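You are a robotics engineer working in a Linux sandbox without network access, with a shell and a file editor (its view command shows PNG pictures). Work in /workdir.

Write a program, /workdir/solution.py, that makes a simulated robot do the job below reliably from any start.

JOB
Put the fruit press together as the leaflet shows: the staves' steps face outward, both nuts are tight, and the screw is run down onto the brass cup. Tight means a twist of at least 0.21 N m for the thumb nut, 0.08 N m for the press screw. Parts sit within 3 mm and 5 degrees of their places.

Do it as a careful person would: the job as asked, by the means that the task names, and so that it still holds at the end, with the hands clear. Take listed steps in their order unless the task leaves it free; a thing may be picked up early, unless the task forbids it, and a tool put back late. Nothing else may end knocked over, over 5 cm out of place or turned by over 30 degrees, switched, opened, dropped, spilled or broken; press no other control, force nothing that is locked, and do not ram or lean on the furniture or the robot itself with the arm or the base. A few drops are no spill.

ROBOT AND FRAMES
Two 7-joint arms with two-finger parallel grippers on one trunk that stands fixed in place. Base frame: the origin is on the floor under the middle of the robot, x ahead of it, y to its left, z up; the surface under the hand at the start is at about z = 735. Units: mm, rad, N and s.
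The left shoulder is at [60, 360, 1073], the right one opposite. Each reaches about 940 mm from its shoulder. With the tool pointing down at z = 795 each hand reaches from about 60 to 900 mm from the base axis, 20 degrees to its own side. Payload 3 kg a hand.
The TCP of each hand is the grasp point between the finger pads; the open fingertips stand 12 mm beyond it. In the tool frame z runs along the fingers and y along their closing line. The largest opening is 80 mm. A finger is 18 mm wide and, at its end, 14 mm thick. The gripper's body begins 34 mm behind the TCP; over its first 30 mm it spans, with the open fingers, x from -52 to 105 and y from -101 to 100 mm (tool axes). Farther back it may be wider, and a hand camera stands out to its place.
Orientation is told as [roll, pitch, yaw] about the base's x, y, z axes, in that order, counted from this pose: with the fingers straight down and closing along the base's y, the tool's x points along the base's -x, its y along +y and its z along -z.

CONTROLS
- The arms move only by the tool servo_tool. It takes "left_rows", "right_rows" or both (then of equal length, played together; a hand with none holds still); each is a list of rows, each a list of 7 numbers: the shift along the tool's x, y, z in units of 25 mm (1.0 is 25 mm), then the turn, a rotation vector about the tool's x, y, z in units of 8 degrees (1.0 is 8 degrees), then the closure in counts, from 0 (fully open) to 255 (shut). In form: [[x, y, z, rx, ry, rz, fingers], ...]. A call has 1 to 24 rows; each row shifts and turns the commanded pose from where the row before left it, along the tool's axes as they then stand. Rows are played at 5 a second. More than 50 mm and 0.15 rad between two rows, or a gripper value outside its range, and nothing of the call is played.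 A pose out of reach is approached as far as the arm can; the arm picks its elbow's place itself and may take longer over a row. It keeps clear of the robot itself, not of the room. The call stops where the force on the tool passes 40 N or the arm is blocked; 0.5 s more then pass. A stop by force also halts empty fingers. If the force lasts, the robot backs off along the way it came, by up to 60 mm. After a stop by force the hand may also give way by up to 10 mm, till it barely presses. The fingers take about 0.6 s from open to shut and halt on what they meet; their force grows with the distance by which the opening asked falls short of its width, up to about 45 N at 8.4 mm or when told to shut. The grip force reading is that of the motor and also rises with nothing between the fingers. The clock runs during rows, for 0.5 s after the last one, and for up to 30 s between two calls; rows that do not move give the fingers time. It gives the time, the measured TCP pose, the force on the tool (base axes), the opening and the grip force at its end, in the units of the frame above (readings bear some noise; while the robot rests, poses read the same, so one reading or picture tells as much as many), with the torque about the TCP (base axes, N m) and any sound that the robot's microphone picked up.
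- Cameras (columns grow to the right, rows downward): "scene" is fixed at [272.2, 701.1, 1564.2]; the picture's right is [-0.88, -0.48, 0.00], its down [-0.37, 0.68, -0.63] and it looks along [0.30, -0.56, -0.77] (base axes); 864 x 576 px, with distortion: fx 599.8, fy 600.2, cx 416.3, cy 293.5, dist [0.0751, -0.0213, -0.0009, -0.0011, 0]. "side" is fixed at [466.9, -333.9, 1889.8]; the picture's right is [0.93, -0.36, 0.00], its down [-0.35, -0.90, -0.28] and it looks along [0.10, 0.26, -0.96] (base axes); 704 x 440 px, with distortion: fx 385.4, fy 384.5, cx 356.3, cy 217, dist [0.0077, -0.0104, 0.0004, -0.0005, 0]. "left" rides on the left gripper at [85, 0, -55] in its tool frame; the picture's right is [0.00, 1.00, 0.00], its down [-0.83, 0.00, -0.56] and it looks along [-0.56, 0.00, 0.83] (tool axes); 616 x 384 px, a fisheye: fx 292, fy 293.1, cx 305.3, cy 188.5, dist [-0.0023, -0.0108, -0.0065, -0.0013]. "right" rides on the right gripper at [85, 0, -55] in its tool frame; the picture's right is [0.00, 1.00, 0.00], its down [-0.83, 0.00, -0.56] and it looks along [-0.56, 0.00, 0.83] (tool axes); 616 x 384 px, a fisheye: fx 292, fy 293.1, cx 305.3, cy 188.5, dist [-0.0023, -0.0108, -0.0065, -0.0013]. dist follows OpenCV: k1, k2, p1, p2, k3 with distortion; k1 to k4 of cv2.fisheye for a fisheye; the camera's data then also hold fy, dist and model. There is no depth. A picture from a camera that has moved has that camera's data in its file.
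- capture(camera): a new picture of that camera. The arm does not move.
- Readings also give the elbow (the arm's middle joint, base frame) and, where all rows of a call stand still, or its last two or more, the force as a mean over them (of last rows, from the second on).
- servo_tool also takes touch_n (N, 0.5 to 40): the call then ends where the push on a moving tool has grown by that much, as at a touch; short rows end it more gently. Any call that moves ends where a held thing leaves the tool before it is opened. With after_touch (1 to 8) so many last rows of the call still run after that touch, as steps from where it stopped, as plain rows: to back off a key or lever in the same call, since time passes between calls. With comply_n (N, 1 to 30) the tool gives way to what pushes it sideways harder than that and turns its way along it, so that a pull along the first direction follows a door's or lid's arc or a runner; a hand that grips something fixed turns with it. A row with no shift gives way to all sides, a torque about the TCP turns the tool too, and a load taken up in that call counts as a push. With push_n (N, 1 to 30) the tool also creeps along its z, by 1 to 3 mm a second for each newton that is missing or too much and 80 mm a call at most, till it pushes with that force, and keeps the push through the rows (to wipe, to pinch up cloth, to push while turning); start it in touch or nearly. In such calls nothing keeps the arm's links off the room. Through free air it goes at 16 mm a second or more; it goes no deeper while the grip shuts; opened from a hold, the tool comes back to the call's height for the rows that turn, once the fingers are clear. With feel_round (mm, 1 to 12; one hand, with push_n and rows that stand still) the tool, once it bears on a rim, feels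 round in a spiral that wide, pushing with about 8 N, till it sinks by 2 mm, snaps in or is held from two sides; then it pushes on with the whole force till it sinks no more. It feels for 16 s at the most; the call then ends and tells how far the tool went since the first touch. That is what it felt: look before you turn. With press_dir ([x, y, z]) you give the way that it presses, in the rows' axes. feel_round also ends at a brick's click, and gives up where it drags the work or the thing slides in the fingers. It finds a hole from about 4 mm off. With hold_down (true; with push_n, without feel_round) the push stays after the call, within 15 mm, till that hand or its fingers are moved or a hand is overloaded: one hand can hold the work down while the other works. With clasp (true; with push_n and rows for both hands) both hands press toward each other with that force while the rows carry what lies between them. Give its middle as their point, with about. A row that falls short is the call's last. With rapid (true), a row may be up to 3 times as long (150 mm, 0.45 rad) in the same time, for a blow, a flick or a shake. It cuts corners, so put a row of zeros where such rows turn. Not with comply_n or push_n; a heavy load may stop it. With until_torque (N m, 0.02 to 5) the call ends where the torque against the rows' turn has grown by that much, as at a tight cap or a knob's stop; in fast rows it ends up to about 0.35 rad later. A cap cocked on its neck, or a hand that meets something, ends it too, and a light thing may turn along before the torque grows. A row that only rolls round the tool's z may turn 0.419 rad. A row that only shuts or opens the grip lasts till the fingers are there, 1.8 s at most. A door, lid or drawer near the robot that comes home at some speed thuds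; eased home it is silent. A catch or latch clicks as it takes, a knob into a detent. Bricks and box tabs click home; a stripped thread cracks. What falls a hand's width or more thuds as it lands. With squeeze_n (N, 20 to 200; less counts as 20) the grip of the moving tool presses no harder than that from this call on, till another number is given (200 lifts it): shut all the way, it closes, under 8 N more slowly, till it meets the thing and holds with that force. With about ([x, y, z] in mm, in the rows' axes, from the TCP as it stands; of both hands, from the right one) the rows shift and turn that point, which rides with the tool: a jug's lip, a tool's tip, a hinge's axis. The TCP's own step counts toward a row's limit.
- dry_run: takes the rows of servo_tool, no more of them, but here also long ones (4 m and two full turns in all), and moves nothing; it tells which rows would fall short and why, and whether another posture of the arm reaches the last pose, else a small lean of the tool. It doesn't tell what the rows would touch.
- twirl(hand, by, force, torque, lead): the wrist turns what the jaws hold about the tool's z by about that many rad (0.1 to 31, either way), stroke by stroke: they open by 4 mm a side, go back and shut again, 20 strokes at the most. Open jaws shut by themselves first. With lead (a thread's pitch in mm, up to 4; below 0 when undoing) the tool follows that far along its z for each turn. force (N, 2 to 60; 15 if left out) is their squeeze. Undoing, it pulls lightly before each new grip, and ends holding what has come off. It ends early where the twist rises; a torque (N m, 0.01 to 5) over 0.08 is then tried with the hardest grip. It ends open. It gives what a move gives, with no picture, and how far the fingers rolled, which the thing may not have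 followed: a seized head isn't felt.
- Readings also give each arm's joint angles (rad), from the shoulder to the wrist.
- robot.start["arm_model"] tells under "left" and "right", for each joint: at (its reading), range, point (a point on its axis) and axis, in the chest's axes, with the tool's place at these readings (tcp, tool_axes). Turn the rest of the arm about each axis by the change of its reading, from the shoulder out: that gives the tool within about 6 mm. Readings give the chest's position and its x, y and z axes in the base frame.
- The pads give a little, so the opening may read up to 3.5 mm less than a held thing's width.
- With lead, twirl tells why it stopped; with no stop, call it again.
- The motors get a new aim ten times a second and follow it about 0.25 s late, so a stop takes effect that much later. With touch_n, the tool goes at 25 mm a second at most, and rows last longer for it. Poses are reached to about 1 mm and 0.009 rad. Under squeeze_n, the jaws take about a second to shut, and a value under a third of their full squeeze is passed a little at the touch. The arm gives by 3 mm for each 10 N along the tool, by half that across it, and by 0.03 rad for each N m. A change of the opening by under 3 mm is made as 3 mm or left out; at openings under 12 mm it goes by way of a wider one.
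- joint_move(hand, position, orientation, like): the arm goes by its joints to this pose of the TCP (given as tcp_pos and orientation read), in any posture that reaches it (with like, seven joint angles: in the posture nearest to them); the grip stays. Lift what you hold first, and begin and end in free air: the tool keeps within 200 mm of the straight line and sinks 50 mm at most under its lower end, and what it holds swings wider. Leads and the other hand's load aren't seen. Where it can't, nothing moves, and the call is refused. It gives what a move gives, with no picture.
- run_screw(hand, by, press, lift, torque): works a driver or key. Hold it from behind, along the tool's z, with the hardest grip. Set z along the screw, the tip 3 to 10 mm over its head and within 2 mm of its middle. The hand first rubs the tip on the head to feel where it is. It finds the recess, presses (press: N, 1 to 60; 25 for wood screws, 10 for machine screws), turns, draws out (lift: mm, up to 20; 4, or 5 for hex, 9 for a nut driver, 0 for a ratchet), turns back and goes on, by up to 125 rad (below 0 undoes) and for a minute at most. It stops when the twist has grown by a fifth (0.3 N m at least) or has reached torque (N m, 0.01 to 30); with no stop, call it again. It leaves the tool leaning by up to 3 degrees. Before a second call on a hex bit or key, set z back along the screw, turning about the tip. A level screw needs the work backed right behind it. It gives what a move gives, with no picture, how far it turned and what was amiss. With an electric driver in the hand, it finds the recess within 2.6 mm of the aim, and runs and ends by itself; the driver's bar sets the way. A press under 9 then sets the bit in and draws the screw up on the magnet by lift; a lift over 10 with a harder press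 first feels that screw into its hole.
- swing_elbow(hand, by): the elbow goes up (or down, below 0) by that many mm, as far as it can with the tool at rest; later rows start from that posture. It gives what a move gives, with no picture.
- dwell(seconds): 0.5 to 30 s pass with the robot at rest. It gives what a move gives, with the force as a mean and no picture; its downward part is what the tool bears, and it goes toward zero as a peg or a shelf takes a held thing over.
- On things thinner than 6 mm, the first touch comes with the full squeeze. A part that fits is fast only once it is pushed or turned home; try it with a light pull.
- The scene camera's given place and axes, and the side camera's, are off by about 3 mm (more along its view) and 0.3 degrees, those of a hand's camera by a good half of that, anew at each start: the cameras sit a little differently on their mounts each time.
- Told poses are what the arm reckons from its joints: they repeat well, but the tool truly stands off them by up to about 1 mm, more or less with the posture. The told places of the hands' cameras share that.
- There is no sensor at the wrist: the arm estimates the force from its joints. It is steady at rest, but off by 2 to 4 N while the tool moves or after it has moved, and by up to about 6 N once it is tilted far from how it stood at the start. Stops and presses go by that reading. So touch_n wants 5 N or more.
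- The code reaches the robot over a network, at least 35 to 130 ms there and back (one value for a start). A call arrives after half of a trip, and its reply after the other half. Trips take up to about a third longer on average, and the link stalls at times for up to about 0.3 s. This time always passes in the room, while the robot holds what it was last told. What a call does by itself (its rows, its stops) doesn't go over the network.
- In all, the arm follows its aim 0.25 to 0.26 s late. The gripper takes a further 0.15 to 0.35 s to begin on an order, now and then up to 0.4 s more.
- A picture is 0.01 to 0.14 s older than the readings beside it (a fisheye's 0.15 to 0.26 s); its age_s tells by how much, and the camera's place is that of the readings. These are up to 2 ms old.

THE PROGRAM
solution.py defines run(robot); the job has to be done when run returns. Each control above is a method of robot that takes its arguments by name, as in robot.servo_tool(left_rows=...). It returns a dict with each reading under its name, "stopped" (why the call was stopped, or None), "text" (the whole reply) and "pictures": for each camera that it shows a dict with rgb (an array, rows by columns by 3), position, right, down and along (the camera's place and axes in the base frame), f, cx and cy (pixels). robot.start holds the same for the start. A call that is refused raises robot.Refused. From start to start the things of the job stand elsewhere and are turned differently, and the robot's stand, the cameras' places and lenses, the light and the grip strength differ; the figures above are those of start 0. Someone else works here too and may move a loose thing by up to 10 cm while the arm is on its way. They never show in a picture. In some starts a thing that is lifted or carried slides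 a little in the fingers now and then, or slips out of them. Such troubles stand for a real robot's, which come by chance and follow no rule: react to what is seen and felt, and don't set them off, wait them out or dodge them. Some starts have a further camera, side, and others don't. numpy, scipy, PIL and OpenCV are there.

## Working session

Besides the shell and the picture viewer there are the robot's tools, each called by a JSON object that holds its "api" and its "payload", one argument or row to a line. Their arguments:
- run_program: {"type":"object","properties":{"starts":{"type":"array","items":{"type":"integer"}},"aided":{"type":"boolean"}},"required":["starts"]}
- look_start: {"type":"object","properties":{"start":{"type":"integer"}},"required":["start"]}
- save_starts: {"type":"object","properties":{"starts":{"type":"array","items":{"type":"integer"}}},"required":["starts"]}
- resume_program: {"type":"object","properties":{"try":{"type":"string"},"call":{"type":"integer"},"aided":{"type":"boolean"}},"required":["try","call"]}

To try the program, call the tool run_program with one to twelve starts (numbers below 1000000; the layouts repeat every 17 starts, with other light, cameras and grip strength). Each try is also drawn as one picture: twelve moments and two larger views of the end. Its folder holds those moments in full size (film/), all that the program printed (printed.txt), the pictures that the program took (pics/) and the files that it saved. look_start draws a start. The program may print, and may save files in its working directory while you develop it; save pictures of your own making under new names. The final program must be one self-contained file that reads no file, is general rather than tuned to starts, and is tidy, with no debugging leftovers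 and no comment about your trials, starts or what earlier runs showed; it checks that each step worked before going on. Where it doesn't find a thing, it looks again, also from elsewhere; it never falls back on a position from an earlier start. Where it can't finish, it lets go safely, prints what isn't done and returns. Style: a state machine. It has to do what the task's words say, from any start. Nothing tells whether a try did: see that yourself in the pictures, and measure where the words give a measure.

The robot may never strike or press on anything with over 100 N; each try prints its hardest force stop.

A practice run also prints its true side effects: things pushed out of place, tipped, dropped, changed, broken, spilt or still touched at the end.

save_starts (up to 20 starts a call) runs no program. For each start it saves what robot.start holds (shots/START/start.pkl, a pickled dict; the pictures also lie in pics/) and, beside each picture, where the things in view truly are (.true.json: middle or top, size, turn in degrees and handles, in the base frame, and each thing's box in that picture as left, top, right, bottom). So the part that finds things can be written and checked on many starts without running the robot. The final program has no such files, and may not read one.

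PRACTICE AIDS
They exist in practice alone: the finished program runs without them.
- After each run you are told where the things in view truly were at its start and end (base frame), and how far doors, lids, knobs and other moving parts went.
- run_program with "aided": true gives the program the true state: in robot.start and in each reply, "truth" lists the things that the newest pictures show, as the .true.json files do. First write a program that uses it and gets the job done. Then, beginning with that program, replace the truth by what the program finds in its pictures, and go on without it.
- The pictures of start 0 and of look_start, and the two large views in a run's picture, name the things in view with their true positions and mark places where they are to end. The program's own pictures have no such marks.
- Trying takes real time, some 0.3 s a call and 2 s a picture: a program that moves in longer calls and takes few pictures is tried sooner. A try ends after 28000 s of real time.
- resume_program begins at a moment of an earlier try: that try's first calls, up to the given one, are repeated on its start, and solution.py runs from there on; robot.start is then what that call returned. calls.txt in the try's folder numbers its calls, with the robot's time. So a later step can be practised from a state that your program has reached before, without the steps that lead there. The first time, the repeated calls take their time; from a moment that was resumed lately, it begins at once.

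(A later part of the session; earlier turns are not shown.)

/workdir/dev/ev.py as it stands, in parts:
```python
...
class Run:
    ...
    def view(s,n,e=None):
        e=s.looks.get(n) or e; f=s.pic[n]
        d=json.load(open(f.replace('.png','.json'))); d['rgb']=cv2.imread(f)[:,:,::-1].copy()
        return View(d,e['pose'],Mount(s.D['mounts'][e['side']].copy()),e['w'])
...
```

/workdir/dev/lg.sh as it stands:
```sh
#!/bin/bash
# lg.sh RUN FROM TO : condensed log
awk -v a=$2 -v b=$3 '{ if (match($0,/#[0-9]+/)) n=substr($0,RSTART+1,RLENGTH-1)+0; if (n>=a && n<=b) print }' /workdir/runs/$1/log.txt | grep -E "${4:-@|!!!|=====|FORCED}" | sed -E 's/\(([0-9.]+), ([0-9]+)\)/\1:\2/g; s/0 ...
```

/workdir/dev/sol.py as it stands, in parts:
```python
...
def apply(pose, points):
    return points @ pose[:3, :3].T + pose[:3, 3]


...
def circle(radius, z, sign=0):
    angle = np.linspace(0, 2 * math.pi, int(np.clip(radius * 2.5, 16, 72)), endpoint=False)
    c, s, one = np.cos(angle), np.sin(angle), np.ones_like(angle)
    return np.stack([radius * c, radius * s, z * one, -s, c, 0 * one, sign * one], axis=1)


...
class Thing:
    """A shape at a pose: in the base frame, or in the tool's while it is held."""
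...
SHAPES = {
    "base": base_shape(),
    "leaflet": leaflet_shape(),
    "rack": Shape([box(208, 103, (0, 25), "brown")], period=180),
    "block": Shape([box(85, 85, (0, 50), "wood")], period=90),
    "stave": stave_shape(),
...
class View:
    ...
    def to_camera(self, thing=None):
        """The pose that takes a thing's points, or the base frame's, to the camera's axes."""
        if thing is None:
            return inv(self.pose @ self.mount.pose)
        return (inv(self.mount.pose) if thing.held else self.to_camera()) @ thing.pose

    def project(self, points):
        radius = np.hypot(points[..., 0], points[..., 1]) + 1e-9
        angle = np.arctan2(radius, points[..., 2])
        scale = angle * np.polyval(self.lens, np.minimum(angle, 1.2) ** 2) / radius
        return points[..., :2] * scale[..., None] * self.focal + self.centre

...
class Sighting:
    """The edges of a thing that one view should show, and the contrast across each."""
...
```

{"api": "run_program", "payload": {
  "starts": [117,118,119,120,121,122,123,124,125,126,127,128]
}}

```text
start 117: the program ran to its end; ended at 1436 s after 545 calls; force stops 0; side effects: none; picture: runs/042_start117/film.png
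truly, at the start (base frame, mm): press base middle [438.0, -50.0, 837.0], turned -90.0 degrees; stave middle [382.0, 172.0, 793.0], turned -86.0 degrees; stave middle [385.0, 120.0, 793.0], turned -86.0 degrees; stave middle [424.0, 174.0, 793.0], turned -86.0 degrees; stave middle [427.0, 122.0, 793.0], turned -86.0 degrees; stave middle [466.0, 177.0, 793.0], turned -86.0 degrees; stave middle [469.0, 125.0, 793.0], turned -86.0 degrees; stave middle [508.0, 180.0, 793.0], turned -86.0 degrees; stave middle [511.0, 128.0, 793.0], turned -86.0 degrees; stave middle [549.0, 182.0, 793.0], turned -86.0 degrees; stave middle [553.0, 130.0, 793.0], turned -86.0 degrees; wide hoop middle [355.0, 368.0, 743.0], turned 160.0 degrees; narrow hoop middle [627.0, 328.0, 743.0], turned -167.0 degrees; pressing plate middle [342.0, -258.0, 771.0], turned -94.0 degrees; thrust cup middle [475.0, -512.0, 743.0], turned -126.0 degrees; press beam middle [578.0, -339.0, 748.0], turned -77.0 degrees
truly, at the end (base frame, mm): press base middle [438.0, -50.0, 837.0], turned -89.0 degrees; stave middle [431.0, -103.0, 830.0], turned -18.0 degrees; stave middle [465.0, 3.0, 830.0], turned 162.0 degrees; stave middle [430.0, 3.0, 830.0], turned -161.0 degrees; stave middle [392.0, -50.0, 830.0], turned -89.0 degrees; stave middle [465.0, -102.0, 830.0], turned 18.0 degrees; stave middle [493.0, -82.0, 830.0], turned 54.0 degrees; stave middle [403.0, -17.0, 830.0], turned -126.0 degrees; stave middle [403.0, -83.0, 830.0], turned -54.0 degrees; stave middle [504.0, -49.0, 830.0], turned 91.0 degrees; stave middle [493.0, -16.0, 830.0], turned 126.0 degrees; wide hoop middle [449.0, -49.0, 806.0], turned 1.0 degrees; narrow hoop middle [448.0, -50.0, 870.0], turned 1.0 degrees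; pressing plate middle [447.0, -50.0, 834.0], turned -109.0 degrees; thrust cup middle [447.0, -50.0, 866.0], turned -25.0 degrees; press beam middle [449.0, -49.0, 920.0], turned -90.0 degrees
CARRY: the stave has slipped out of the fingers
Found the stave again
The nut is tight: 0.65 N m
The nut is tight: 0.45 N m
The screw is tight: 0.30 N m
The press is put together
time 1435.7 cpu 273

start 118: the program ran to its end; ended at 1376 s after 537 calls; force stops 0; side effects: none; picture: runs/042_start118/film.png
truly, at the start (base frame, mm): press base middle [583.0, -85.0, 837.0], turned -88.0 degrees; stave middle [440.0, 151.0, 793.0], turned -89.0 degrees; stave middle [441.0, 99.0, 793.0], turned -89.0 degrees; stave middle [482.0, 152.0, 793.0], turned -89.0 degrees; stave middle [483.0, 100.0, 793.0], turned -89.0 degrees; stave middle [524.0, 153.0, 793.0], turned -89.0 degrees; stave middle [525.0, 101.0, 793.0], turned -89.0 degrees; stave middle [566.0, 153.0, 793.0], turned -89.0 degrees; stave middle [567.0, 101.0, 793.0], turned -89.0 degrees; stave middle [608.0, 154.0, 793.0], turned -89.0 degrees; stave middle [609.0, 102.0, 793.0], turned -89.0 degrees; wide hoop middle [409.0, 309.0, 743.0], turned 14.0 degrees; narrow hoop middle [757.0, 260.0, 743.0], turned 39.0 degrees; pressing plate middle [506.0, -310.0, 771.0], turned 51.0 degrees; thrust cup middle [365.0, -198.0, 743.0], turned 160.0 degrees; press beam middle [757.0, -449.0, 748.0], turned 51.0 degrees
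truly, at the end (base frame, mm): press base middle [584.0, -76.0, 837.0], turned -90.0 degrees; stave middle [539.0, -76.0, 830.0], turned -90.0 degrees; stave middle [577.0, -129.0, 830.0], turned -18.0 degrees; stave middle [577.0, -23.0, 830.0], turned -163.0 degrees; stave middle [612.0, -23.0, 830.0], turned 162.0 degrees; stave middle [612.0, -129.0, 830.0], turned 18.0 degrees; stave middle [550.0, -43.0, 830.0], turned -126.0 degrees; stave middle [651.0, -76.0, 830.0], turned 90.0 degrees; stave middle [640.0, -43.0, 830.0], turned 125.0 degrees; stave middle [639.0, -109.0, 830.0], turned 54.0 degrees; stave middle [549.0, -109.0, 830.0], turned -54.0 degrees; wide hoop middle [594.0, -78.0, 806.0], turned 180.0 degrees; narrow hoop middle [593.0, -76.0, 870.0], turned -1.0 degrees; pressing plate middle [595.0, -76.0, 834.0], turned 135.0 degrees; thrust cup middle [595.0, -76.0, 866.0], turned 138.0 degrees; press beam middle [595.0, -77.0, 920.0], turned 90.0 degrees
The nut is tight: 0.66 N m
The nut is tight: 0.48 N m
CHECK: the nut does not sit in its place
Found the nut again
The nut is tight: 0.39 N m
ALIGN: the screw has slid in the fingers
The screw is tight: 0.32 N m
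The press is put together
time 1376.4 cpu 160

start 119: the program ran to its end; ended at 1257 s after 491 calls; force stops 0; side effects: none; picture: runs/042_start119/film.png
truly, at the start (base frame, mm): press base middle [581.0, -112.0, 837.0], turned 177.0 degrees; stave middle [487.0, 129.0, 793.0], turned -93.0 degrees; stave middle [485.0, 78.0, 793.0], turned -93.0 degrees; stave middle [529.0, 127.0, 793.0], turned -93.0 degrees; stave middle [527.0, 76.0, 793.0], turned -93.0 degrees; stave middle [571.0, 125.0, 793.0], turned -93.0 degrees; stave middle [568.0, 74.0, 793.0], turned -93.0 degrees; stave middle [613.0, 123.0, 793.0], turned -93.0 degrees; stave middle [610.0, 72.0, 793.0], turned -93.0 degrees; stave middle [655.0, 121.0, 793.0], turned -93.0 degrees; stave middle [652.0, 69.0, 793.0], turned -93.0 degrees; wide hoop middle [578.0, 395.0, 743.0], turned 106.0 degrees; narrow hoop middle [853.0, 285.0, 743.0], turned 122.0 degrees; pressing plate middle [505.0, -325.0, 771.0], turned -95.0 degrees; thrust cup middle [610.0, -289.0, 743.0], turned -116.0 degrees; press beam middle [754.0, -402.0, 748.0], turned -72.0 degrees
truly, at the end (base frame, mm): press base middle [581.0, -112.0, 837.0], turned 177.0 degrees; stave middle [576.0, -178.0, 830.0], turned -3.0 degrees; stave middle [632.0, -142.0, 830.0], turned 69.0 degrees; stave middle [583.0, -67.0, 830.0], turned 177.0 degrees; stave middle [610.0, -169.0, 830.0], turned 32.0 degrees; stave middle [526.0, -137.0, 830.0], turned -76.0 degrees; stave middle [528.0, -101.0, 830.0], turned -111.0 degrees; stave middle [615.0, -79.0, 830.0], turned 141.0 degrees; stave middle [545.0, -166.0, 830.0], turned -39.0 degrees; stave middle [634.0, -108.0, 830.0], turned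 105.0 degrees; stave middle [550.0, -75.0, 830.0], turned -147.0 degrees; wide hoop middle [580.0, -124.0, 806.0], turned -93.0 degrees; narrow hoop middle [581.0, -123.0, 870.0], turned 87.0 degrees; pressing plate middle [582.0, -121.0, 834.0], turned -113.0 degrees; thrust cup middle [582.0, -121.0, 866.0], turned -160.0 degrees; press beam middle [580.0, -121.0, 920.0], turned 177.0 degrees
ALIGN: the beam has slid in the fingers
The nut is tight: 0.52 N m
The nut is tight: 0.73 N m
The screw is tight: 0.33 N m
The press is put together
time 1256.9 cpu 193

start 120: the program ran to its end; ended at 1571 s after 653 calls; force stops 0; side effects: none; picture: runs/042_start120/film.png
truly, at the start (base frame, mm): press base middle [623.0, -189.0, 837.0], turned -91.0 degrees; stave middle [506.0, 31.0, 793.0], turned -90.0 degrees; stave middle [506.0, -21.0, 793.0], turned -90.0 degrees; stave middle [548.0, 31.0, 793.0], turned -90.0 degrees; stave middle [548.0, -21.0, 793.0], turned -90.0 degrees; stave middle [590.0, 31.0, 793.0], turned -90.0 degrees; stave middle [590.0, -21.0, 793.0], turned -90.0 degrees; stave middle [632.0, 31.0, 793.0], turned -90.0 degrees; stave middle [632.0, -21.0, 793.0], turned -90.0 degrees; stave middle [674.0, 31.0, 793.0], turned -90.0 degrees; stave middle [674.0, -21.0, 793.0], turned -90.0 degrees; wide hoop middle [495.0, 165.0, 743.0], turned -50.0 degrees; narrow hoop middle [719.0, 208.0, 743.0], turned 122.0 degrees; pressing plate middle [668.0, -406.0, 771.0], turned -153.0 degrees; thrust cup middle [442.0, -542.0, 743.0], turned 97.0 degrees; press beam middle [892.0, -485.0, 748.0], turned -16.0 degrees
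truly, at the end (base frame, mm): press base middle [622.0, -189.0, 837.0], turned -92.0 degrees; stave middle [651.0, -137.0, 830.0], turned 161.0 degrees; stave middle [588.0, -156.0, 830.0], turned -128.0 degrees; stave middle [648.0, -244.0, 830.0], turned 16.0 degrees; stave middle [688.0, -191.0, 830.0], turned 88.0 degrees; stave middle [586.0, -221.0, 830.0], turned -56.0 degrees; stave middle [678.0, -158.0, 830.0], turned 124.0 degrees; stave middle [617.0, -136.0, 830.0], turned -165.0 degrees; stave middle [577.0, -188.0, 830.0], turned -92.0 degrees; stave middle [676.0, -224.0, 830.0], turned 52.0 degrees; stave middle [613.0, -242.0, 830.0], turned -20.0 degrees; wide hoop middle [632.0, -191.0, 806.0], turned -2.0 degrees; narrow hoop middle [634.0, -190.0, 870.0], turned 178.0 degrees; pressing plate middle [633.0, -189.0, 834.0], turned -141.0 degrees; thrust cup middle [633.0, -189.0, 866.0], turned 131.0 degrees; press beam middle [632.0, -189.0, 920.0], turned -92.0 degrees
ALIGN: the stave has slid in the fingers
ALIGN: the stave has slid in the fingers
GRASP: the beam is not where it was
Found the beam again
CARRY: the nut has slipped out of the fingers
Found the nut again
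The nut is tight: 0.48 N m
The nut is tight: 0.54 N m
CARRY: the screw has slipped out of the fingers
Found the screw again
The screw is tight: 0.31 N m
The press is put together
time 1571.1 cpu 258

start 121: the program ran to its end; ended at 1215 s after 485 calls; force stops 0; side effects: none; picture: runs/042_start121/film.png
truly, at the start (base frame, mm): press base middle [664.0, -75.0, 837.0], turned -10.0 degrees; stave middle [502.0, 175.0, 793.0], turned -89.0 degrees; stave middle [503.0, 123.0, 793.0], turned -89.0 degrees; stave middle [544.0, 176.0, 793.0], turned -89.0 degrees; stave middle [545.0, 124.0, 793.0], turned -89.0 degrees; stave middle [586.0, 176.0, 793.0], turned -89.0 degrees; stave middle [587.0, 124.0, 793.0], turned -89.0 degrees; stave middle [628.0, 177.0, 793.0], turned -89.0 degrees; stave middle [629.0, 125.0, 793.0], turned -89.0 degrees; stave middle [670.0, 178.0, 793.0], turned -89.0 degrees; stave middle [671.0, 126.0, 793.0], turned -89.0 degrees; wide hoop middle [525.0, 331.0, 743.0], turned -39.0 degrees; narrow hoop middle [807.0, 207.0, 743.0], turned -64.0 degrees; pressing plate middle [462.0, -317.0, 771.0], turned -85.0 degrees; thrust cup middle [465.0, -179.0, 743.0], turned 159.0 degrees; press beam middle [698.0, -426.0, 748.0], turned -80.0 degrees
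truly, at the end (base frame, mm): press base middle [664.0, -75.0, 837.0], turned -10.0 degrees; stave middle [656.0, -120.0, 830.0], turned -10.0 degrees; stave middle [706.0, -26.0, 830.0], turned 134.0 degrees; stave middle [676.0, -10.0, 830.0], turned 169.0 degrees; stave middle [715.0, -91.0, 830.0], turned 62.0 degrees; stave middle [611.0, -73.0, 830.0], turned -82.0 degrees; stave middle [626.0, -104.0, 830.0], turned -45.0 degrees; stave middle [721.0, -57.0, 830.0], turned 98.0 degrees; stave middle [617.0, -39.0, 830.0], turned -118.0 degrees; stave middle [690.0, -115.0, 830.0], turned 26.0 degrees; stave middle [642.0, -15.0, 830.0], turned -154.0 degrees; wide hoop middle [667.0, -65.0, 806.0], turned 80.0 degrees; narrow hoop middle [667.0, -66.0, 870.0], turned -100.0 degrees; pressing plate middle [666.0, -64.0, 834.0], turned 10.0 degrees; thrust cup middle [666.0, -64.0, 866.0], turned -135.0 degrees; press beam middle [667.0, -65.0, 920.0], turned 170.0 degrees
The nut is tight: 0.50 N m
The nut is tight: 0.43 N m
The screw is tight: 0.37 N m
The press is put together
time 1214.6 cpu 119

start 122: the program ran to its end; ended at 1395 s after 515 calls; force stops 0; side effects: none; picture: runs/042_start122/film.png
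truly, at the start (base frame, mm): press base middle [717.0, -7.0, 837.0], turned -91.0 degrees; stave middle [547.0, 250.0, 793.0], turned -92.0 degrees; stave middle [546.0, 198.0, 793.0], turned -92.0 degrees; stave middle [589.0, 249.0, 793.0], turned -92.0 degrees; stave middle [588.0, 197.0, 793.0], turned -92.0 degrees; stave middle [631.0, 247.0, 793.0], turned -92.0 degrees; stave middle [630.0, 195.0, 793.0], turned -92.0 degrees; stave middle [673.0, 246.0, 793.0], turned -92.0 degrees; stave middle [672.0, 194.0, 793.0], turned -92.0 degrees; stave middle [715.0, 245.0, 793.0], turned -92.0 degrees; stave middle [714.0, 193.0, 793.0], turned -92.0 degrees; wide hoop middle [545.0, 419.0, 743.0], turned 89.0 degrees; narrow hoop middle [783.0, 434.0, 743.0], turned -59.0 degrees; pressing plate middle [508.0, -96.0, 771.0], turned 28.0 degrees; thrust cup middle [541.0, -228.0, 743.0], turned 119.0 degrees; press beam middle [682.0, -387.0, 748.0], turned -64.0 degrees
truly, at the end (base frame, mm): press base middle [716.0, -7.0, 837.0], turned -91.0 degrees; stave middle [670.0, -6.0, 830.0], turned -91.0 degrees; stave middle [771.0, -41.0, 830.0], turned 53.0 degrees; stave middle [710.0, 46.0, 830.0], turned -163.0 degrees; stave middle [742.0, -60.0, 830.0], turned 17.0 degrees; stave middle [772.0, 25.0, 830.0], turned 125.0 degrees; stave middle [744.0, 46.0, 830.0], turned 161.0 degrees; stave middle [782.0, -8.0, 830.0], turned 89.0 degrees; stave middle [708.0, -60.0, 830.0], turned -20.0 degrees; stave middle [681.0, 26.0, 830.0], turned -126.0 degrees; stave middle [681.0, -39.0, 830.0], turned -55.0 degrees; wide hoop middle [726.0, -7.0, 806.0], turned -1.0 degrees; narrow hoop middle [728.0, -7.0, 870.0], turned -1.0 degrees; pressing plate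 middle [727.0, -9.0, 834.0], turned 63.0 degrees; thrust cup middle [727.0, -10.0, 866.0], turned 148.0 degrees; press beam middle [727.0, -7.0, 920.0], turned -91.0 degrees
The nut is tight: 0.63 N m
REACH: the nut is not where it was
Found the nut again
GRASP: the fingers did not get round the nut
The nut is tight: 0.48 N m
The screw is tight: 0.31 N m
The press is put together
time 1394.7 cpu 179

start 123: the program ran to its end; ended at 1298 s after 469 calls; force stops 0; side effects: none; picture: runs/042_start123/film.png
truly, at the start (base frame, mm): press base middle [622.0, 3.0, 837.0], turned -85.0 degrees; stave middle [556.0, 231.0, 793.0], turned -90.0 degrees; stave middle [556.0, 179.0, 793.0], turned -90.0 degrees; stave middle [598.0, 231.0, 793.0], turned -90.0 degrees; stave middle [598.0, 179.0, 793.0], turned -90.0 degrees; stave middle [640.0, 231.0, 793.0], turned -90.0 degrees; stave middle [640.0, 179.0, 793.0], turned -90.0 degrees; stave middle [682.0, 231.0, 793.0], turned -90.0 degrees; stave middle [682.0, 179.0, 793.0], turned -90.0 degrees; stave middle [724.0, 231.0, 793.0], turned -90.0 degrees; stave middle [724.0, 179.0, 793.0], turned -90.0 degrees; wide hoop middle [591.0, 378.0, 743.0], turned -24.0 degrees; narrow hoop middle [840.0, 366.0, 743.0], turned -2.0 degrees; pressing plate middle [485.0, -214.0, 771.0], turned -146.0 degrees; thrust cup middle [818.0, -89.0, 743.0], turned -96.0 degrees; press beam middle [780.0, -256.0, 748.0], turned -91.0 degrees
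truly, at the end (base frame, mm): press base middle [621.0, 3.0, 837.0], turned -85.0 degrees; stave middle [652.0, -47.0, 830.0], turned 23.0 degrees; stave middle [618.0, -50.0, 830.0], turned -13.0 degrees; stave middle [589.0, -32.0, 830.0], turned -49.0 degrees; stave middle [644.0, 58.0, 830.0], turned 167.0 degrees; stave middle [584.0, 33.0, 830.0], turned -122.0 degrees; stave middle [576.0, -1.0, 830.0], turned -85.0 degrees; stave middle [687.0, 8.0, 830.0], turned 95.0 degrees; stave middle [673.0, 41.0, 830.0], turned 130.0 degrees; stave middle [679.0, -25.0, 830.0], turned 59.0 degrees; stave middle [610.0, 55.0, 830.0], turned -157.0 degrees; wide hoop middle [631.0, 3.0, 806.0], turned -176.0 degrees; narrow hoop middle [631.0, 3.0, 870.0], turned 4.0 degrees; pressing plate middle [632.0, 4.0, 834.0], turned -96.0 degrees; thrust cup middle [632.0, 3.0, 866.0], turned -133.0 degrees; press beam middle [632.0, 4.0, 920.0], turned -85.0 degrees
CARRY: the stave has slipped out of the fingers
Found the stave again
ALIGN: the beam has slid in the fingers
The nut is tight: 0.61 N m
The nut is tight: 0.45 N m
The screw is tight: 0.42 N m
The press is put together
time 1297.8 cpu 177

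start 124: the program ran to its end; ended at 1211 s after 471 calls; force stops 0; side effects: none; picture: runs/042_start124/film.png
truly, at the start (base frame, mm): press base middle [590.0, -163.0, 837.0], turned -83.0 degrees; stave middle [485.0, 73.0, 793.0], turned -92.0 degrees; stave middle [483.0, 21.0, 793.0], turned -92.0 degrees; stave middle [527.0, 71.0, 793.0], turned -92.0 degrees; stave middle [525.0, 19.0, 793.0], turned -92.0 degrees; stave middle [569.0, 69.0, 793.0], turned -92.0 degrees; stave middle [567.0, 17.0, 793.0], turned -92.0 degrees; stave middle [611.0, 67.0, 793.0], turned -92.0 degrees; stave middle [609.0, 15.0, 793.0], turned -92.0 degrees; stave middle [653.0, 66.0, 793.0], turned -92.0 degrees; stave middle [651.0, 14.0, 793.0], turned -92.0 degrees; wide hoop middle [436.0, 257.0, 743.0], turned -98.0 degrees; narrow hoop middle [622.0, 246.0, 743.0], turned -77.0 degrees; pressing plate middle [367.0, -371.0, 771.0], turned 178.0 degrees; thrust cup middle [494.0, -506.0, 743.0], turned 21.0 degrees; press beam middle [711.0, -484.0, 748.0], turned 87.0 degrees
truly, at the end (base frame, mm): press base middle [590.0, -163.0, 837.0], turned -83.0 degrees; stave middle [559.0, -200.0, 830.0], turned -48.0 degrees; stave middle [641.0, -124.0, 830.0], turned 133.0 degrees; stave middle [624.0, -213.0, 830.0], turned 25.0 degrees; stave middle [551.0, -135.0, 830.0], turned -119.0 degrees; stave middle [576.0, -111.0, 830.0], turned -155.0 degrees; stave middle [589.0, -217.0, 830.0], turned -11.0 degrees; stave middle [655.0, -155.0, 830.0], turned 97.0 degrees; stave middle [545.0, -169.0, 830.0], turned -83.0 degrees; stave middle [649.0, -189.0, 830.0], turned 61.0 degrees; stave middle [611.0, -107.0, 830.0],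 turned 169.0 degrees; wide hoop middle [600.0, -162.0, 806.0], turned -173.0 degrees; narrow hoop middle [601.0, -162.0, 870.0], turned -173.0 degrees; pressing plate middle [600.0, -163.0, 834.0], turned -165.0 degrees; thrust cup middle [600.0, -163.0, 866.0], turned 57.0 degrees; press beam middle [599.0, -161.0, 920.0], turned 97.0 degrees
The nut is tight: 0.46 N m
The nut is tight: 0.48 N m
The screw is tight: 0.30 N m
The press is put together
time 1211.0 cpu 133

start 125: the program ran to its end; ended at 1284 s after 514 calls; force stops 0; side effects: none; picture: runs/042_start125/film.png
truly, at the start (base frame, mm): press base middle [630.0, -98.0, 837.0], turned -92.0 degrees; stave middle [590.0, 175.0, 793.0], turned -97.0 degrees; stave middle [584.0, 123.0, 793.0], turned -97.0 degrees; stave middle [632.0, 170.0, 793.0], turned -97.0 degrees; stave middle [626.0, 118.0, 793.0], turned -97.0 degrees; stave middle [673.0, 165.0, 793.0], turned -97.0 degrees; stave middle [667.0, 113.0, 793.0], turned -97.0 degrees; stave middle [715.0, 160.0, 793.0], turned -97.0 degrees; stave middle [709.0, 109.0, 793.0], turned -97.0 degrees; stave middle [757.0, 155.0, 793.0], turned -97.0 degrees; stave middle [751.0, 104.0, 793.0], turned -97.0 degrees; wide hoop middle [495.0, 312.0, 743.0], turned 86.0 degrees; narrow hoop middle [714.0, 333.0, 743.0], turned 114.0 degrees; pressing plate middle [487.0, -342.0, 771.0], turned 180.0 degrees; thrust cup middle [853.0, -144.0, 743.0], turned -162.0 degrees; press beam middle [833.0, -444.0, 748.0], turned 89.0 degrees
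truly, at the end (base frame, mm): press base middle [630.0, -98.0, 837.0], turned -92.0 degrees; stave middle [655.0, -152.0, 830.0], turned 16.0 degrees; stave middle [659.0, -46.0, 830.0], turned 160.0 degrees; stave middle [625.0, -45.0, 830.0], turned -164.0 degrees; stave middle [593.0, -129.0, 830.0], turned -56.0 degrees; stave middle [596.0, -64.0, 830.0], turned -128.0 degrees; stave middle [683.0, -133.0, 830.0], turned 52.0 degrees; stave middle [696.0, -100.0, 830.0], turned 88.0 degrees; stave middle [686.0, -67.0, 830.0], turned 124.0 degrees; stave middle [584.0, -96.0, 830.0], turned -92.0 degrees; stave middle [620.0, -151.0, 830.0], turned -20.0 degrees; wide hoop middle [640.0, -100.0, 806.0], turned -3.0 degrees; narrow hoop middle [640.0, -99.0, 870.0], turned -2.0 degrees; pressing plate middle [640.0, -98.0, 834.0], turned -172.0 degrees; thrust cup middle [640.0, -98.0, 866.0], turned -144.0 degrees; press beam middle [641.0, -98.0, 920.0], turned 88.0 degrees
The nut is tight: 0.49 N m
The nut is tight: 0.63 N m
The screw is tight: 0.46 N m
The press is put together
time 1284.3 cpu 144

start 126: the program ran to its end; ended at 1193 s after 483 calls; force stops 0; side effects: none; picture: runs/042_start126/film.png
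truly, at the start (base frame, mm): press base middle [569.0, 60.0, 837.0], turned -88.0 degrees; stave middle [380.0, 321.0, 793.0], turned -105.0 degrees; stave middle [367.0, 270.0, 793.0], turned -105.0 degrees; stave middle [421.0, 310.0, 793.0], turned -105.0 degrees; stave middle [407.0, 259.0, 793.0], turned -105.0 degrees; stave middle [461.0, 299.0, 793.0], turned -105.0 degrees; stave middle [448.0, 249.0, 793.0], turned -105.0 degrees; stave middle [502.0, 288.0, 793.0], turned -105.0 degrees; stave middle [489.0, 238.0, 793.0], turned -105.0 degrees; stave middle [543.0, 277.0, 793.0], turned -105.0 degrees; stave middle [529.0, 227.0, 793.0], turned -105.0 degrees; wide hoop middle [431.0, 527.0, 743.0], turned -101.0 degrees; narrow hoop middle [719.0, 452.0, 743.0], turned -1.0 degrees; pressing plate middle [434.0, -147.0, 771.0], turned 159.0 degrees; thrust cup middle [581.0, -123.0, 743.0], turned -115.0 degrees; press beam middle [676.0, -212.0, 748.0], turned 81.0 degrees
truly, at the end (base frame, mm): press base middle [569.0, 60.0, 837.0], turned -89.0 degrees; stave middle [533.0, 91.0, 830.0], turned -124.0 degrees; stave middle [560.0, 113.0, 830.0], turned -161.0 degrees; stave middle [623.0, 94.0, 830.0], turned 128.0 degrees; stave middle [534.0, 26.0, 830.0], turned -53.0 degrees; stave middle [625.0, 28.0, 830.0], turned 55.0 degrees; stave middle [523.0, 59.0, 830.0], turned -89.0 degrees; stave middle [635.0, 61.0, 830.0], turned 92.0 degrees; stave middle [595.0, 113.0, 830.0], turned 163.0 degrees; stave middle [598.0, 7.0, 830.0], turned 19.0 degrees; stave middle [563.0, 7.0, 830.0], turned -17.0 degrees; wide hoop middle [579.0, 60.0, 806.0], turned -178.0 degrees; narrow hoop middle [580.0, 59.0, 870.0], turned 1.0 degrees;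 pressing plate middle [579.0, 60.0, 834.0], turned -154.0 degrees; thrust cup middle [579.0, 60.0, 866.0], turned -79.0 degrees; press beam middle [579.0, 61.0, 920.0], turned 91.0 degrees
The nut is tight: 0.33 N m
The nut is tight: 0.34 N m
The screw is tight: 0.90 N m
The press is put together
time 1192.6 cpu 140

start 127: the program ran to its end; ended at 1385 s after 585 calls; force stops 0; side effects: none; picture: runs/042_start127/film.png
truly, at the start (base frame, mm): press base middle [619.0, -151.0, 837.0], turned -91.0 degrees; stave middle [505.0, 77.0, 793.0], turned -92.0 degrees; stave middle [503.0, 25.0, 793.0], turned -92.0 degrees; stave middle [547.0, 75.0, 793.0], turned -92.0 degrees; stave middle [545.0, 23.0, 793.0], turned -92.0 degrees; stave middle [589.0, 74.0, 793.0], turned -92.0 degrees; stave middle [587.0, 22.0, 793.0], turned -92.0 degrees; stave middle [631.0, 73.0, 793.0], turned -92.0 degrees; stave middle [629.0, 21.0, 793.0], turned -92.0 degrees; stave middle [673.0, 71.0, 793.0], turned -92.0 degrees; stave middle [671.0, 19.0, 793.0], turned -92.0 degrees; wide hoop middle [530.0, 236.0, 743.0], turned -49.0 degrees; narrow hoop middle [715.0, 225.0, 743.0], turned -33.0 degrees; pressing plate middle [541.0, -355.0, 771.0], turned 96.0 degrees; thrust cup middle [500.0, -499.0, 743.0], turned 60.0 degrees; press beam middle [725.0, -439.0, 748.0], turned -94.0 degrees
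truly, at the end (base frame, mm): press base middle [619.0, -151.0, 837.0], turned -91.0 degrees; stave middle [610.0, -204.0, 830.0], turned -19.0 degrees; stave middle [584.0, -117.0, 830.0], turned -127.0 degrees; stave middle [645.0, -204.0, 830.0], turned 17.0 degrees; stave middle [673.0, -184.0, 830.0], turned 53.0 degrees; stave middle [573.0, -150.0, 830.0], turned -91.0 degrees; stave middle [674.0, -118.0, 830.0], turned 125.0 degrees; stave middle [647.0, -98.0, 830.0], turned 162.0 degrees; stave middle [583.0, -183.0, 830.0], turned -55.0 degrees; stave middle [612.0, -97.0, 830.0], turned -163.0 degrees; stave middle [685.0, -151.0, 830.0], turned 90.0 degrees; wide hoop middle [628.0, -152.0, 806.0], turned 179.0 degrees; narrow hoop middle [630.0, -151.0, 870.0], turned -1.0 degrees; pressing plate middle [630.0, -150.0, 834.0], turned 85.0 degrees; thrust cup middle [630.0, -150.0, 866.0], turned 89.0 degrees; press beam middle [629.0, -152.0, 920.0], turned -91.0 degrees
ALIGN: the beam has slid in the fingers
The nut is tight: 0.45 N m
The nut is tight: 0.66 N m
The screw is tight: 0.33 N m
The press is put together
time 1384.8 cpu 158

start 128: the program ran to its end; ended at 357 s after 94 calls; force stops 0; side effects: none; picture: runs/042_start128/film.png
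truly, at the start (base frame, mm): press base middle [604.0, -22.0, 837.0], turned -91.0 degrees; stave middle [478.0, 274.0, 793.0], turned -102.0 degrees; stave middle [467.0, 223.0, 793.0], turned -102.0 degrees; stave middle [519.0, 265.0, 793.0], turned -102.0 degrees; stave middle [508.0, 214.0, 793.0], turned -102.0 degrees; stave middle [560.0, 256.0, 793.0], turned -102.0 degrees; stave middle [549.0, 205.0, 793.0], turned -102.0 degrees; stave middle [601.0, 247.0, 793.0], turned -102.0 degrees; stave middle [590.0, 196.0, 793.0], turned -102.0 degrees; stave middle [642.0, 238.0, 793.0], turned -102.0 degrees; stave middle [631.0, 187.0, 793.0], turned -102.0 degrees; wide hoop middle [570.0, 476.0, 743.0], turned -96.0 degrees; narrow hoop middle [846.0, 381.0, 743.0], turned -4.0 degrees; pressing plate middle [460.0, -234.0, 771.0], turned 40.0 degrees; thrust cup middle [447.0, -347.0, 743.0], turned -93.0 degrees; press beam middle [783.0, -114.0, 748.0], turned 98.0 degrees
truly, at the end (base frame, mm): press base middle [604.0, -22.0, 837.0], turned -91.0 degrees; stave middle [478.0, 274.0, 793.0], turned -102.0 degrees; stave middle [467.0, 223.0, 793.0], turned -102.0 degrees; stave middle [519.0, 265.0, 793.0], turned -102.0 degrees; stave middle [508.0, 214.0, 793.0], turned -102.0 degrees; stave middle [560.0, 256.0, 793.0], turned -102.0 degrees; stave middle [577.0, 200.0, 811.0], turned -102.0 degrees; stave middle [601.0, 247.0, 793.0], turned -102.0 degrees; stave middle [592.0, 196.0, 793.0], turned -102.0 degrees; stave middle [642.0, 238.0, 793.0], turned -102.0 degrees; stave middle [631.0, 187.0, 793.0], turned -102.0 degrees; wide hoop middle [570.0, 476.0, 743.0], turned -96.0 degrees; narrow hoop middle [846.0, 381.0, 743.0],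 turned -4.0 degrees; pressing plate middle [460.0, -234.0, 771.0], turned 40.0 degrees; thrust cup middle [447.0, -347.0, 743.0], turned -93.0 degrees; press beam middle [783.0, -114.0, 748.0], turned 98.0 degrees
CARRY: the stave has slipped out of the fingers
The stave is not seen
Not done: stave, wide hoop, narrow hoop, plate, cup, beam, nut, screw
time 357.1 cpu 283
```

```bash
cd /workdir; dev/lg.sh 042_start128 15 99 "@|!!!|=====|^[A-Z]" 150 | tail -26; ls runs/042_start128/pics | tail -48 | head -12 | tr '\n' ' '; sed -n '/^def lookalikes/,$p' src/4_survey.py
```

```text
===== stave left grip [-3.0 0.0 95.5 90.0 0.0 0.0] () seat [-0 -56 45 -0 -0 -90]
REACH after #23 cpu 71
    @25 stave m0.66 [-0.0 0.2 0.0 0.0 0.0 0.0] -> [548.4 205.0 743.0 168.2]
GRASP after #26 cpu 71
    @28 stave m0.68 [-0.1 -0.4 0.0 0.0 0.0 -0.3] -> [548.5 205.4 743.0 167.9]
CARRY after #29 cpu 71
  !!! the stave has slipped out of the fingers
RECOVER after #32 cpu 72
SEARCH after #34 cpu 72
    @41 rack m0.73 [-0.2 -0.2 0.0 0.0 0.0 0.1] -> [554.2 230.4 735.0 167.7]
    @41 rack m0.73 [0.0 0.0 0.0 0.0 0.0 0.0] -> [554.2 230.4 735.0 167.7]
    @41 stave m0.22 [0.0 -0.0 0.0 -0.0 -0.0 0.0] -> [547.4 205.7 814.9 168.1]
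    @35 HUNT4 stave r0.45 [573 200 794]  lean 14 [-0.2 0.0 1.0] [0.45 0.41 0.15 0.13 0.38 0.35 0.14 0.13]
EXAMINE after #41 cpu 104
    @43 HUNT3 stave r0.32 [573 201 794]  lean 14 [-0.2 -0.0 1.0] [0.32 0.30 0.13 0.12 0.25 0.29 0.08 0.11]
SEARCH after #47 cpu 131
    @51 HUNT8 stave r0.30 [555 177 790]  lean 7 [0.1 0.0 1.0] [0.30 0.28 0.21 0.24 0.29 0.25 0.23 0.24]
EXAMINE after #61 cpu 185
    @65 HUNT3 stave r0.27 [547 168 800]  lean 161 [0.3 -0.2 -0.9] [0.27 0.24 0.18 0.19 0.16 0.16 0.19 0.19]
SEARCH after #70 cpu 209
    @73 HUNT8 stave r0.30 [537 184 761]  lean 72 [0.1 0.9 0.3] [0.30 0.27 0.13 0.12 0.22 0.13 0.19 0.08]
EXAMINE after #83 cpu 260
    @87 HUNT3 stave r0.21 [605 194 766]  lean 101 [-1.0 -0.0 -0.2] [0.21 0.18 0.08 0.06 0.04 0.14 0.04 0.08]
SEARCH after #91 cpu 283
SET_DOWN after #91 cpu 283
GIVE_UP after #91 cpu 283
056_left.json 056_left.png 059_left.json 059_left.png 064_left.json 064_left.png 065_right.json 065_right.png 067_left.json 067_left.png 068_right.json 068_right.png def lookalikes(thing):
    """Its pose, and the poses that fill nearly the same space."""
    middle = frame(*thing.shape.middle)
    quarters = range(0, 360, 90)
    turns = {"stave": [frame(yaw=a, roll=b) for a in quarters for b in (0, 180)],
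             "beam": [frame(roll=a) for a in quarters],
             "cup": [np.eye(4), frame(roll=180)],
             "nut": [frame(yaw=a, roll=b) for a in (0, 15) for b in (0, 180)]}
    return [thing.pose @ middle @ turn @ inv(middle) for turn in turns.get(thing.name, [np.eye(4)])]


def identify(thing, guesses, views, others, spread, odds=lambda poses: [1]):
    """Give the thing the pose, measured from each guess, that most edges bear out.

    Returns its rating, which is much like a match.
    """
    rated = []
    for thing.pose in list(guesses):
        match = measure(thing, views, spread, others)
        shown = sum(len(s.points) for s in sight([(view, thing) for view in views], others, 1))
        rated.append((match * (shown / 400) ** 0.3 * odds(thing.pose[None])[0] ** 0.5, thing.pose))
    rating, thing.pose = max(rated, key=first)
    return rating


class Hunt:
    """The search for a fallen thing, which may stand, lie or lean at any height.

    A state is the place of its middle, its heading, its lean and its turn about its own axis.
    """
    LEANS = {0: 2, 50: 1, 70: 1, 90: 4, 110: 1, 130: 1, 180: 1}     # with the effort spent on each

    def __init__(self, thing, views, region, others):
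        self.thing, self.views, self.region, self.others = thing, views, region, others
        self.room = Room(others)
        self.solids = [solid for solid in thing.shape.solids if solid.colour]
        self.chart = Chart(views, region)
        self.gains = [self.gains_of(view, tones) for view, tones in zip(views, self.chart.tones)]
        self.cores = [surface([replace(solid, half=np.maximum(solid.half - 2.5, 0.1))], 14)
                      for solid in self.solids]
        self.middle = thing.shape.middle
        self.random = np.random.default_rng(0)

    def gains_of(self, view, tones):
        """For each of the thing's solids, how much each pixel speaks for it."""
        tones, free = tones[..., :3], tones[..., 3]
        own = {solid.colour: likeness(tones, solid.colour, 1.3) for solid in self.solids}
        known, explained = False, 0
        for colour in ("", *COLOURS):
            solids = [s for s in self.room.solids if s.colour == colour and s.bore < 20]
            cover = view.silhouette(solids, 1)
            share = 1 if colour in ("", *own) else likeness(tones, colour)
            known, explained = known | cover, np.maximum(explained, cover * share)
        gains = {colour: np.where(known, np.maximum(seen - explained, 0),
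                                  stand_out(seen ** 0.7 * ~known, 25) - 0.2)
                 for colour, seen in own.items()}
        return [(gains[solid.colour] * free).astype(np.float32) for solid in self.solids]

    def poses(self, states):
        poses = np.tile(np.eye(4), (len(states), 1, 1))
        poses[:, :3, :3] = Rotation.from_euler("ZYZ", states[:, 3:], degrees=True).as_matrix()
        poses[:, :3, 3] = states[:, :3] - poses[:, :3, :3] @ self.middle
        return poses

    def seeds(self):
        """For each lean, states that put one of the thing's solids on a patch of its colour."""
        heights = np.arange(8, 100, 15)
        odds = 0
        for view, gains in zip(self.views, self.gains):
            levels = [view.project(apply(view.to_camera(), self.chart.ground + height * UP))
                      for height in heights]
            odds += np.array([[view.sample(pixels, gain) for gain in gains] for pixels in levels])
        odds = odds.astype(float).clip(1e-3) ** 2
        for angle, effort in self.LEANS.items():
            count = 2500 * effort
            cells = self.random.choice(odds.size, count, p=odds.ravel() / odds.sum())
            level, which, i, j = np.unravel_index(cells, odds.shape)
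            turns = np.c_[self.random.uniform(0, 360, count), np.full(count, angle),
                          90 * self.random.integers(4, size=count)]
            offsets = np.array([solid.pose[:3, 3] - self.middle for solid in self.solids])[which]
            offsets = Rotation.from_euler("ZYZ", turns, degrees=True).apply(offsets)
            patches = self.chart.ground[i, j] + heights[level, None] * UP
            yield effort, np.c_[patches - offsets, turns]

    def plausible(self, poses):
        """How likely each pose is for lying low, in the region and not within other things."""
        points = apply_all(poses, np.vstack(self.cores)[::2])
        sunk = np.clip(self.room.depths(points) / 3, 0, 1).mean(axis=1)
        lowest = points[..., 2].min(axis=1) - TABLE
        low = np.interp(lowest, (-10, -3, 5, 30, 70, 140), (0, 1, 1, 0.8, 0.6, 0))
        middles = points[..., :2].mean(axis=1)
        inside = (middles == middles.clip(*self.region.T)).all(axis=1)
        return (1 - sunk) ** 4 * low * inside

    def cover(self, states):
        """How much of the thing's colours each state would cover in the views."""
        poses, total = self.poses(states), 0
        for view, gains in zip(self.views, self.gains):
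            seen = view.to_camera() @ poses
            for solid, core, gain in zip(self.solids, self.cores, gains):
                points = apply_all(seen, core)
                ray = points.mean(axis=1, keepdims=True)
                ray = (ray @ seen[:, :3, :3])[:, 0] @ solid.pose[:3, :3] / norm(ray, axis=2)
                area = np.abs(ray) @ (solid.half.prod() / solid.half)
                total += area * view.sample(view.project(points), gain).mean(axis=1)
        return total * self.plausible(poses)

    def guesses(self):
        """The best few poses of each lean, by their colours and well apart."""
        for effort, states in self.seeds():
            rating = self.cover(states)
            for size in np.geomspace(1, 0.15, 30):
                order = np.argsort(-rating)
                _, firsts = np.unique(states[order, :4] // 15, axis=0, return_index=True)
                best = order[np.sort(firsts)[:int(300 * effort * size)]]
                states, rating = states[best], rating[best]
                tries = states + size * self.random.normal(0, (6, 6, 6, 12, 0, 0), states.shape)
                rated = self.cover(tries)
                states[rated > rating], rating = tries[rated > rating], np.maximum(rated, rating)
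            for k in range(effort + 2):
                best = states[[np.argmax(rating)]]
                gaps = norm((states - best)[:, :3], axis=1)
                turns = np.abs(wrap((states - best)[:, 3]))
                rating[gaps + turns < 20 if k < effort else gaps < 60] = -np.inf
                yield self.poses(best)[0]

    def settle(self, guesses, spread):
        return identify(self.thing, guesses, self.views, self.others, spread, self.plausible)

    def run(self, hints):
        """Returns how well the views show the thing at the pose that it is given."""
        self.settle([*hints, *self.guesses()], (7, 7, 6, 6, 6, 8))
        self.settle([self.thing.pose, self.thing.rested()], (7, 7, 3, 2, 2, 8))
        if self.thing.shape.period > 30:
            self.settle([pose @ frame(yaw=yaw) for pose in lookalikes(self.thing)
                         for yaw in (0, -15, 15, -30, 30)], (7, 7, 6, 3, 3, 8))
        return self.settle(lookalikes(self.thing), (5, 5, 4, 3, 3, 5))
```

```bash
cd /workdir/dev; cat > g11.py <<'E'
from h1 import *
R=Run('042_start128'); ims=[]
H=[e for e in R.events if e.get('hunt')]
e=H[1]; print(e['n'],H[0]['n'])
t=Thing('stave',SHAPES['stave'],e['after'])
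for n in H[0]['n'][1:]+e['n']:
    v=R.view(n); im=cv2.imread(R.pic[n])
    c=v.project(apply(v.to_camera(),np.array([[577,200,811.]])))[0]; r=60 if n in H[0]['n'] else 110
    x0,y0=int(np.clip(c[0]-r,0,616-2*r)),int(np.clip(c[1]-r,0,384-2*r)); k=400/(2*r)
    big=cv2.resize(im[y0:y0+2*r,x0:x0+2*r],(400,400),interpolation=cv2.INTER_CUBIC)
    s=Sighting(v,t,[Thing(a,SHAPES[a],p) for a,p in e['things']],2)
    for p in s.pixels: cv2.circle(big,(int((p[0]-x0+.5)*k),int((p[1]-y0+.5)*k)),1,(0,255,0),-1)
    ims.append(big)
cv2.imwrite('/workdir/out/a.png',np.vstack([np.hstack(ims[:3]),np.hstack(ims[3:6])]))
E
python3 g11.py; cd ..;  dev/lg.sh 042_start128 28 36 "#" 150
```

```text
[43, 45, 47] [35, 37, 39, 41]
  #29 t92 l 1  [551.2 204.8 838.5 -101.9 -0.2 0.2] F[-0.8 -1.3 1.0] Tz 0.11 w 7.2  
CARRY after #29 cpu 71
  #30 t93 l 4  [550.8 204.9 862.1 -101.9 -0.3 0.2] F[0.4 -1.4 0.5] Tz -0.05 w 4.6  
  #31 t96 l dwell seconds=0.8 [550.5 204.8 910.4 -101.9 -0.1 0.2] F[0.7 -0.7 -0.6] Tz -0.04 w 0.0  
  #32 t96 l 18  [550.5 204.8 910.4 -101.9 -0.1 0.2] F[0.7 -0.7 -0.6] Tz -0.04 w 0.0  
RECOVER after #32 cpu 72
  #33 t97 l 1  [550.5 204.8 910.5 -101.9 -0.1 0.2] F[0.8 -0.8 -0.6] Tz -0.03 w 24.0  
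  #34 t98 l 5  [549.9 205.0 956.1 -101.9 -0.1 0.2] F[-1.4 -0.9 -0.6] Tz 0.02 w 24.0  
SEARCH after #34 cpu 72
  #36 t102 l 14  [452.6 235.4 1014.2 -17.6 0.3 10.0] F[0.0 -1.0 1.1] Tz 0.16 w 80.0  
```

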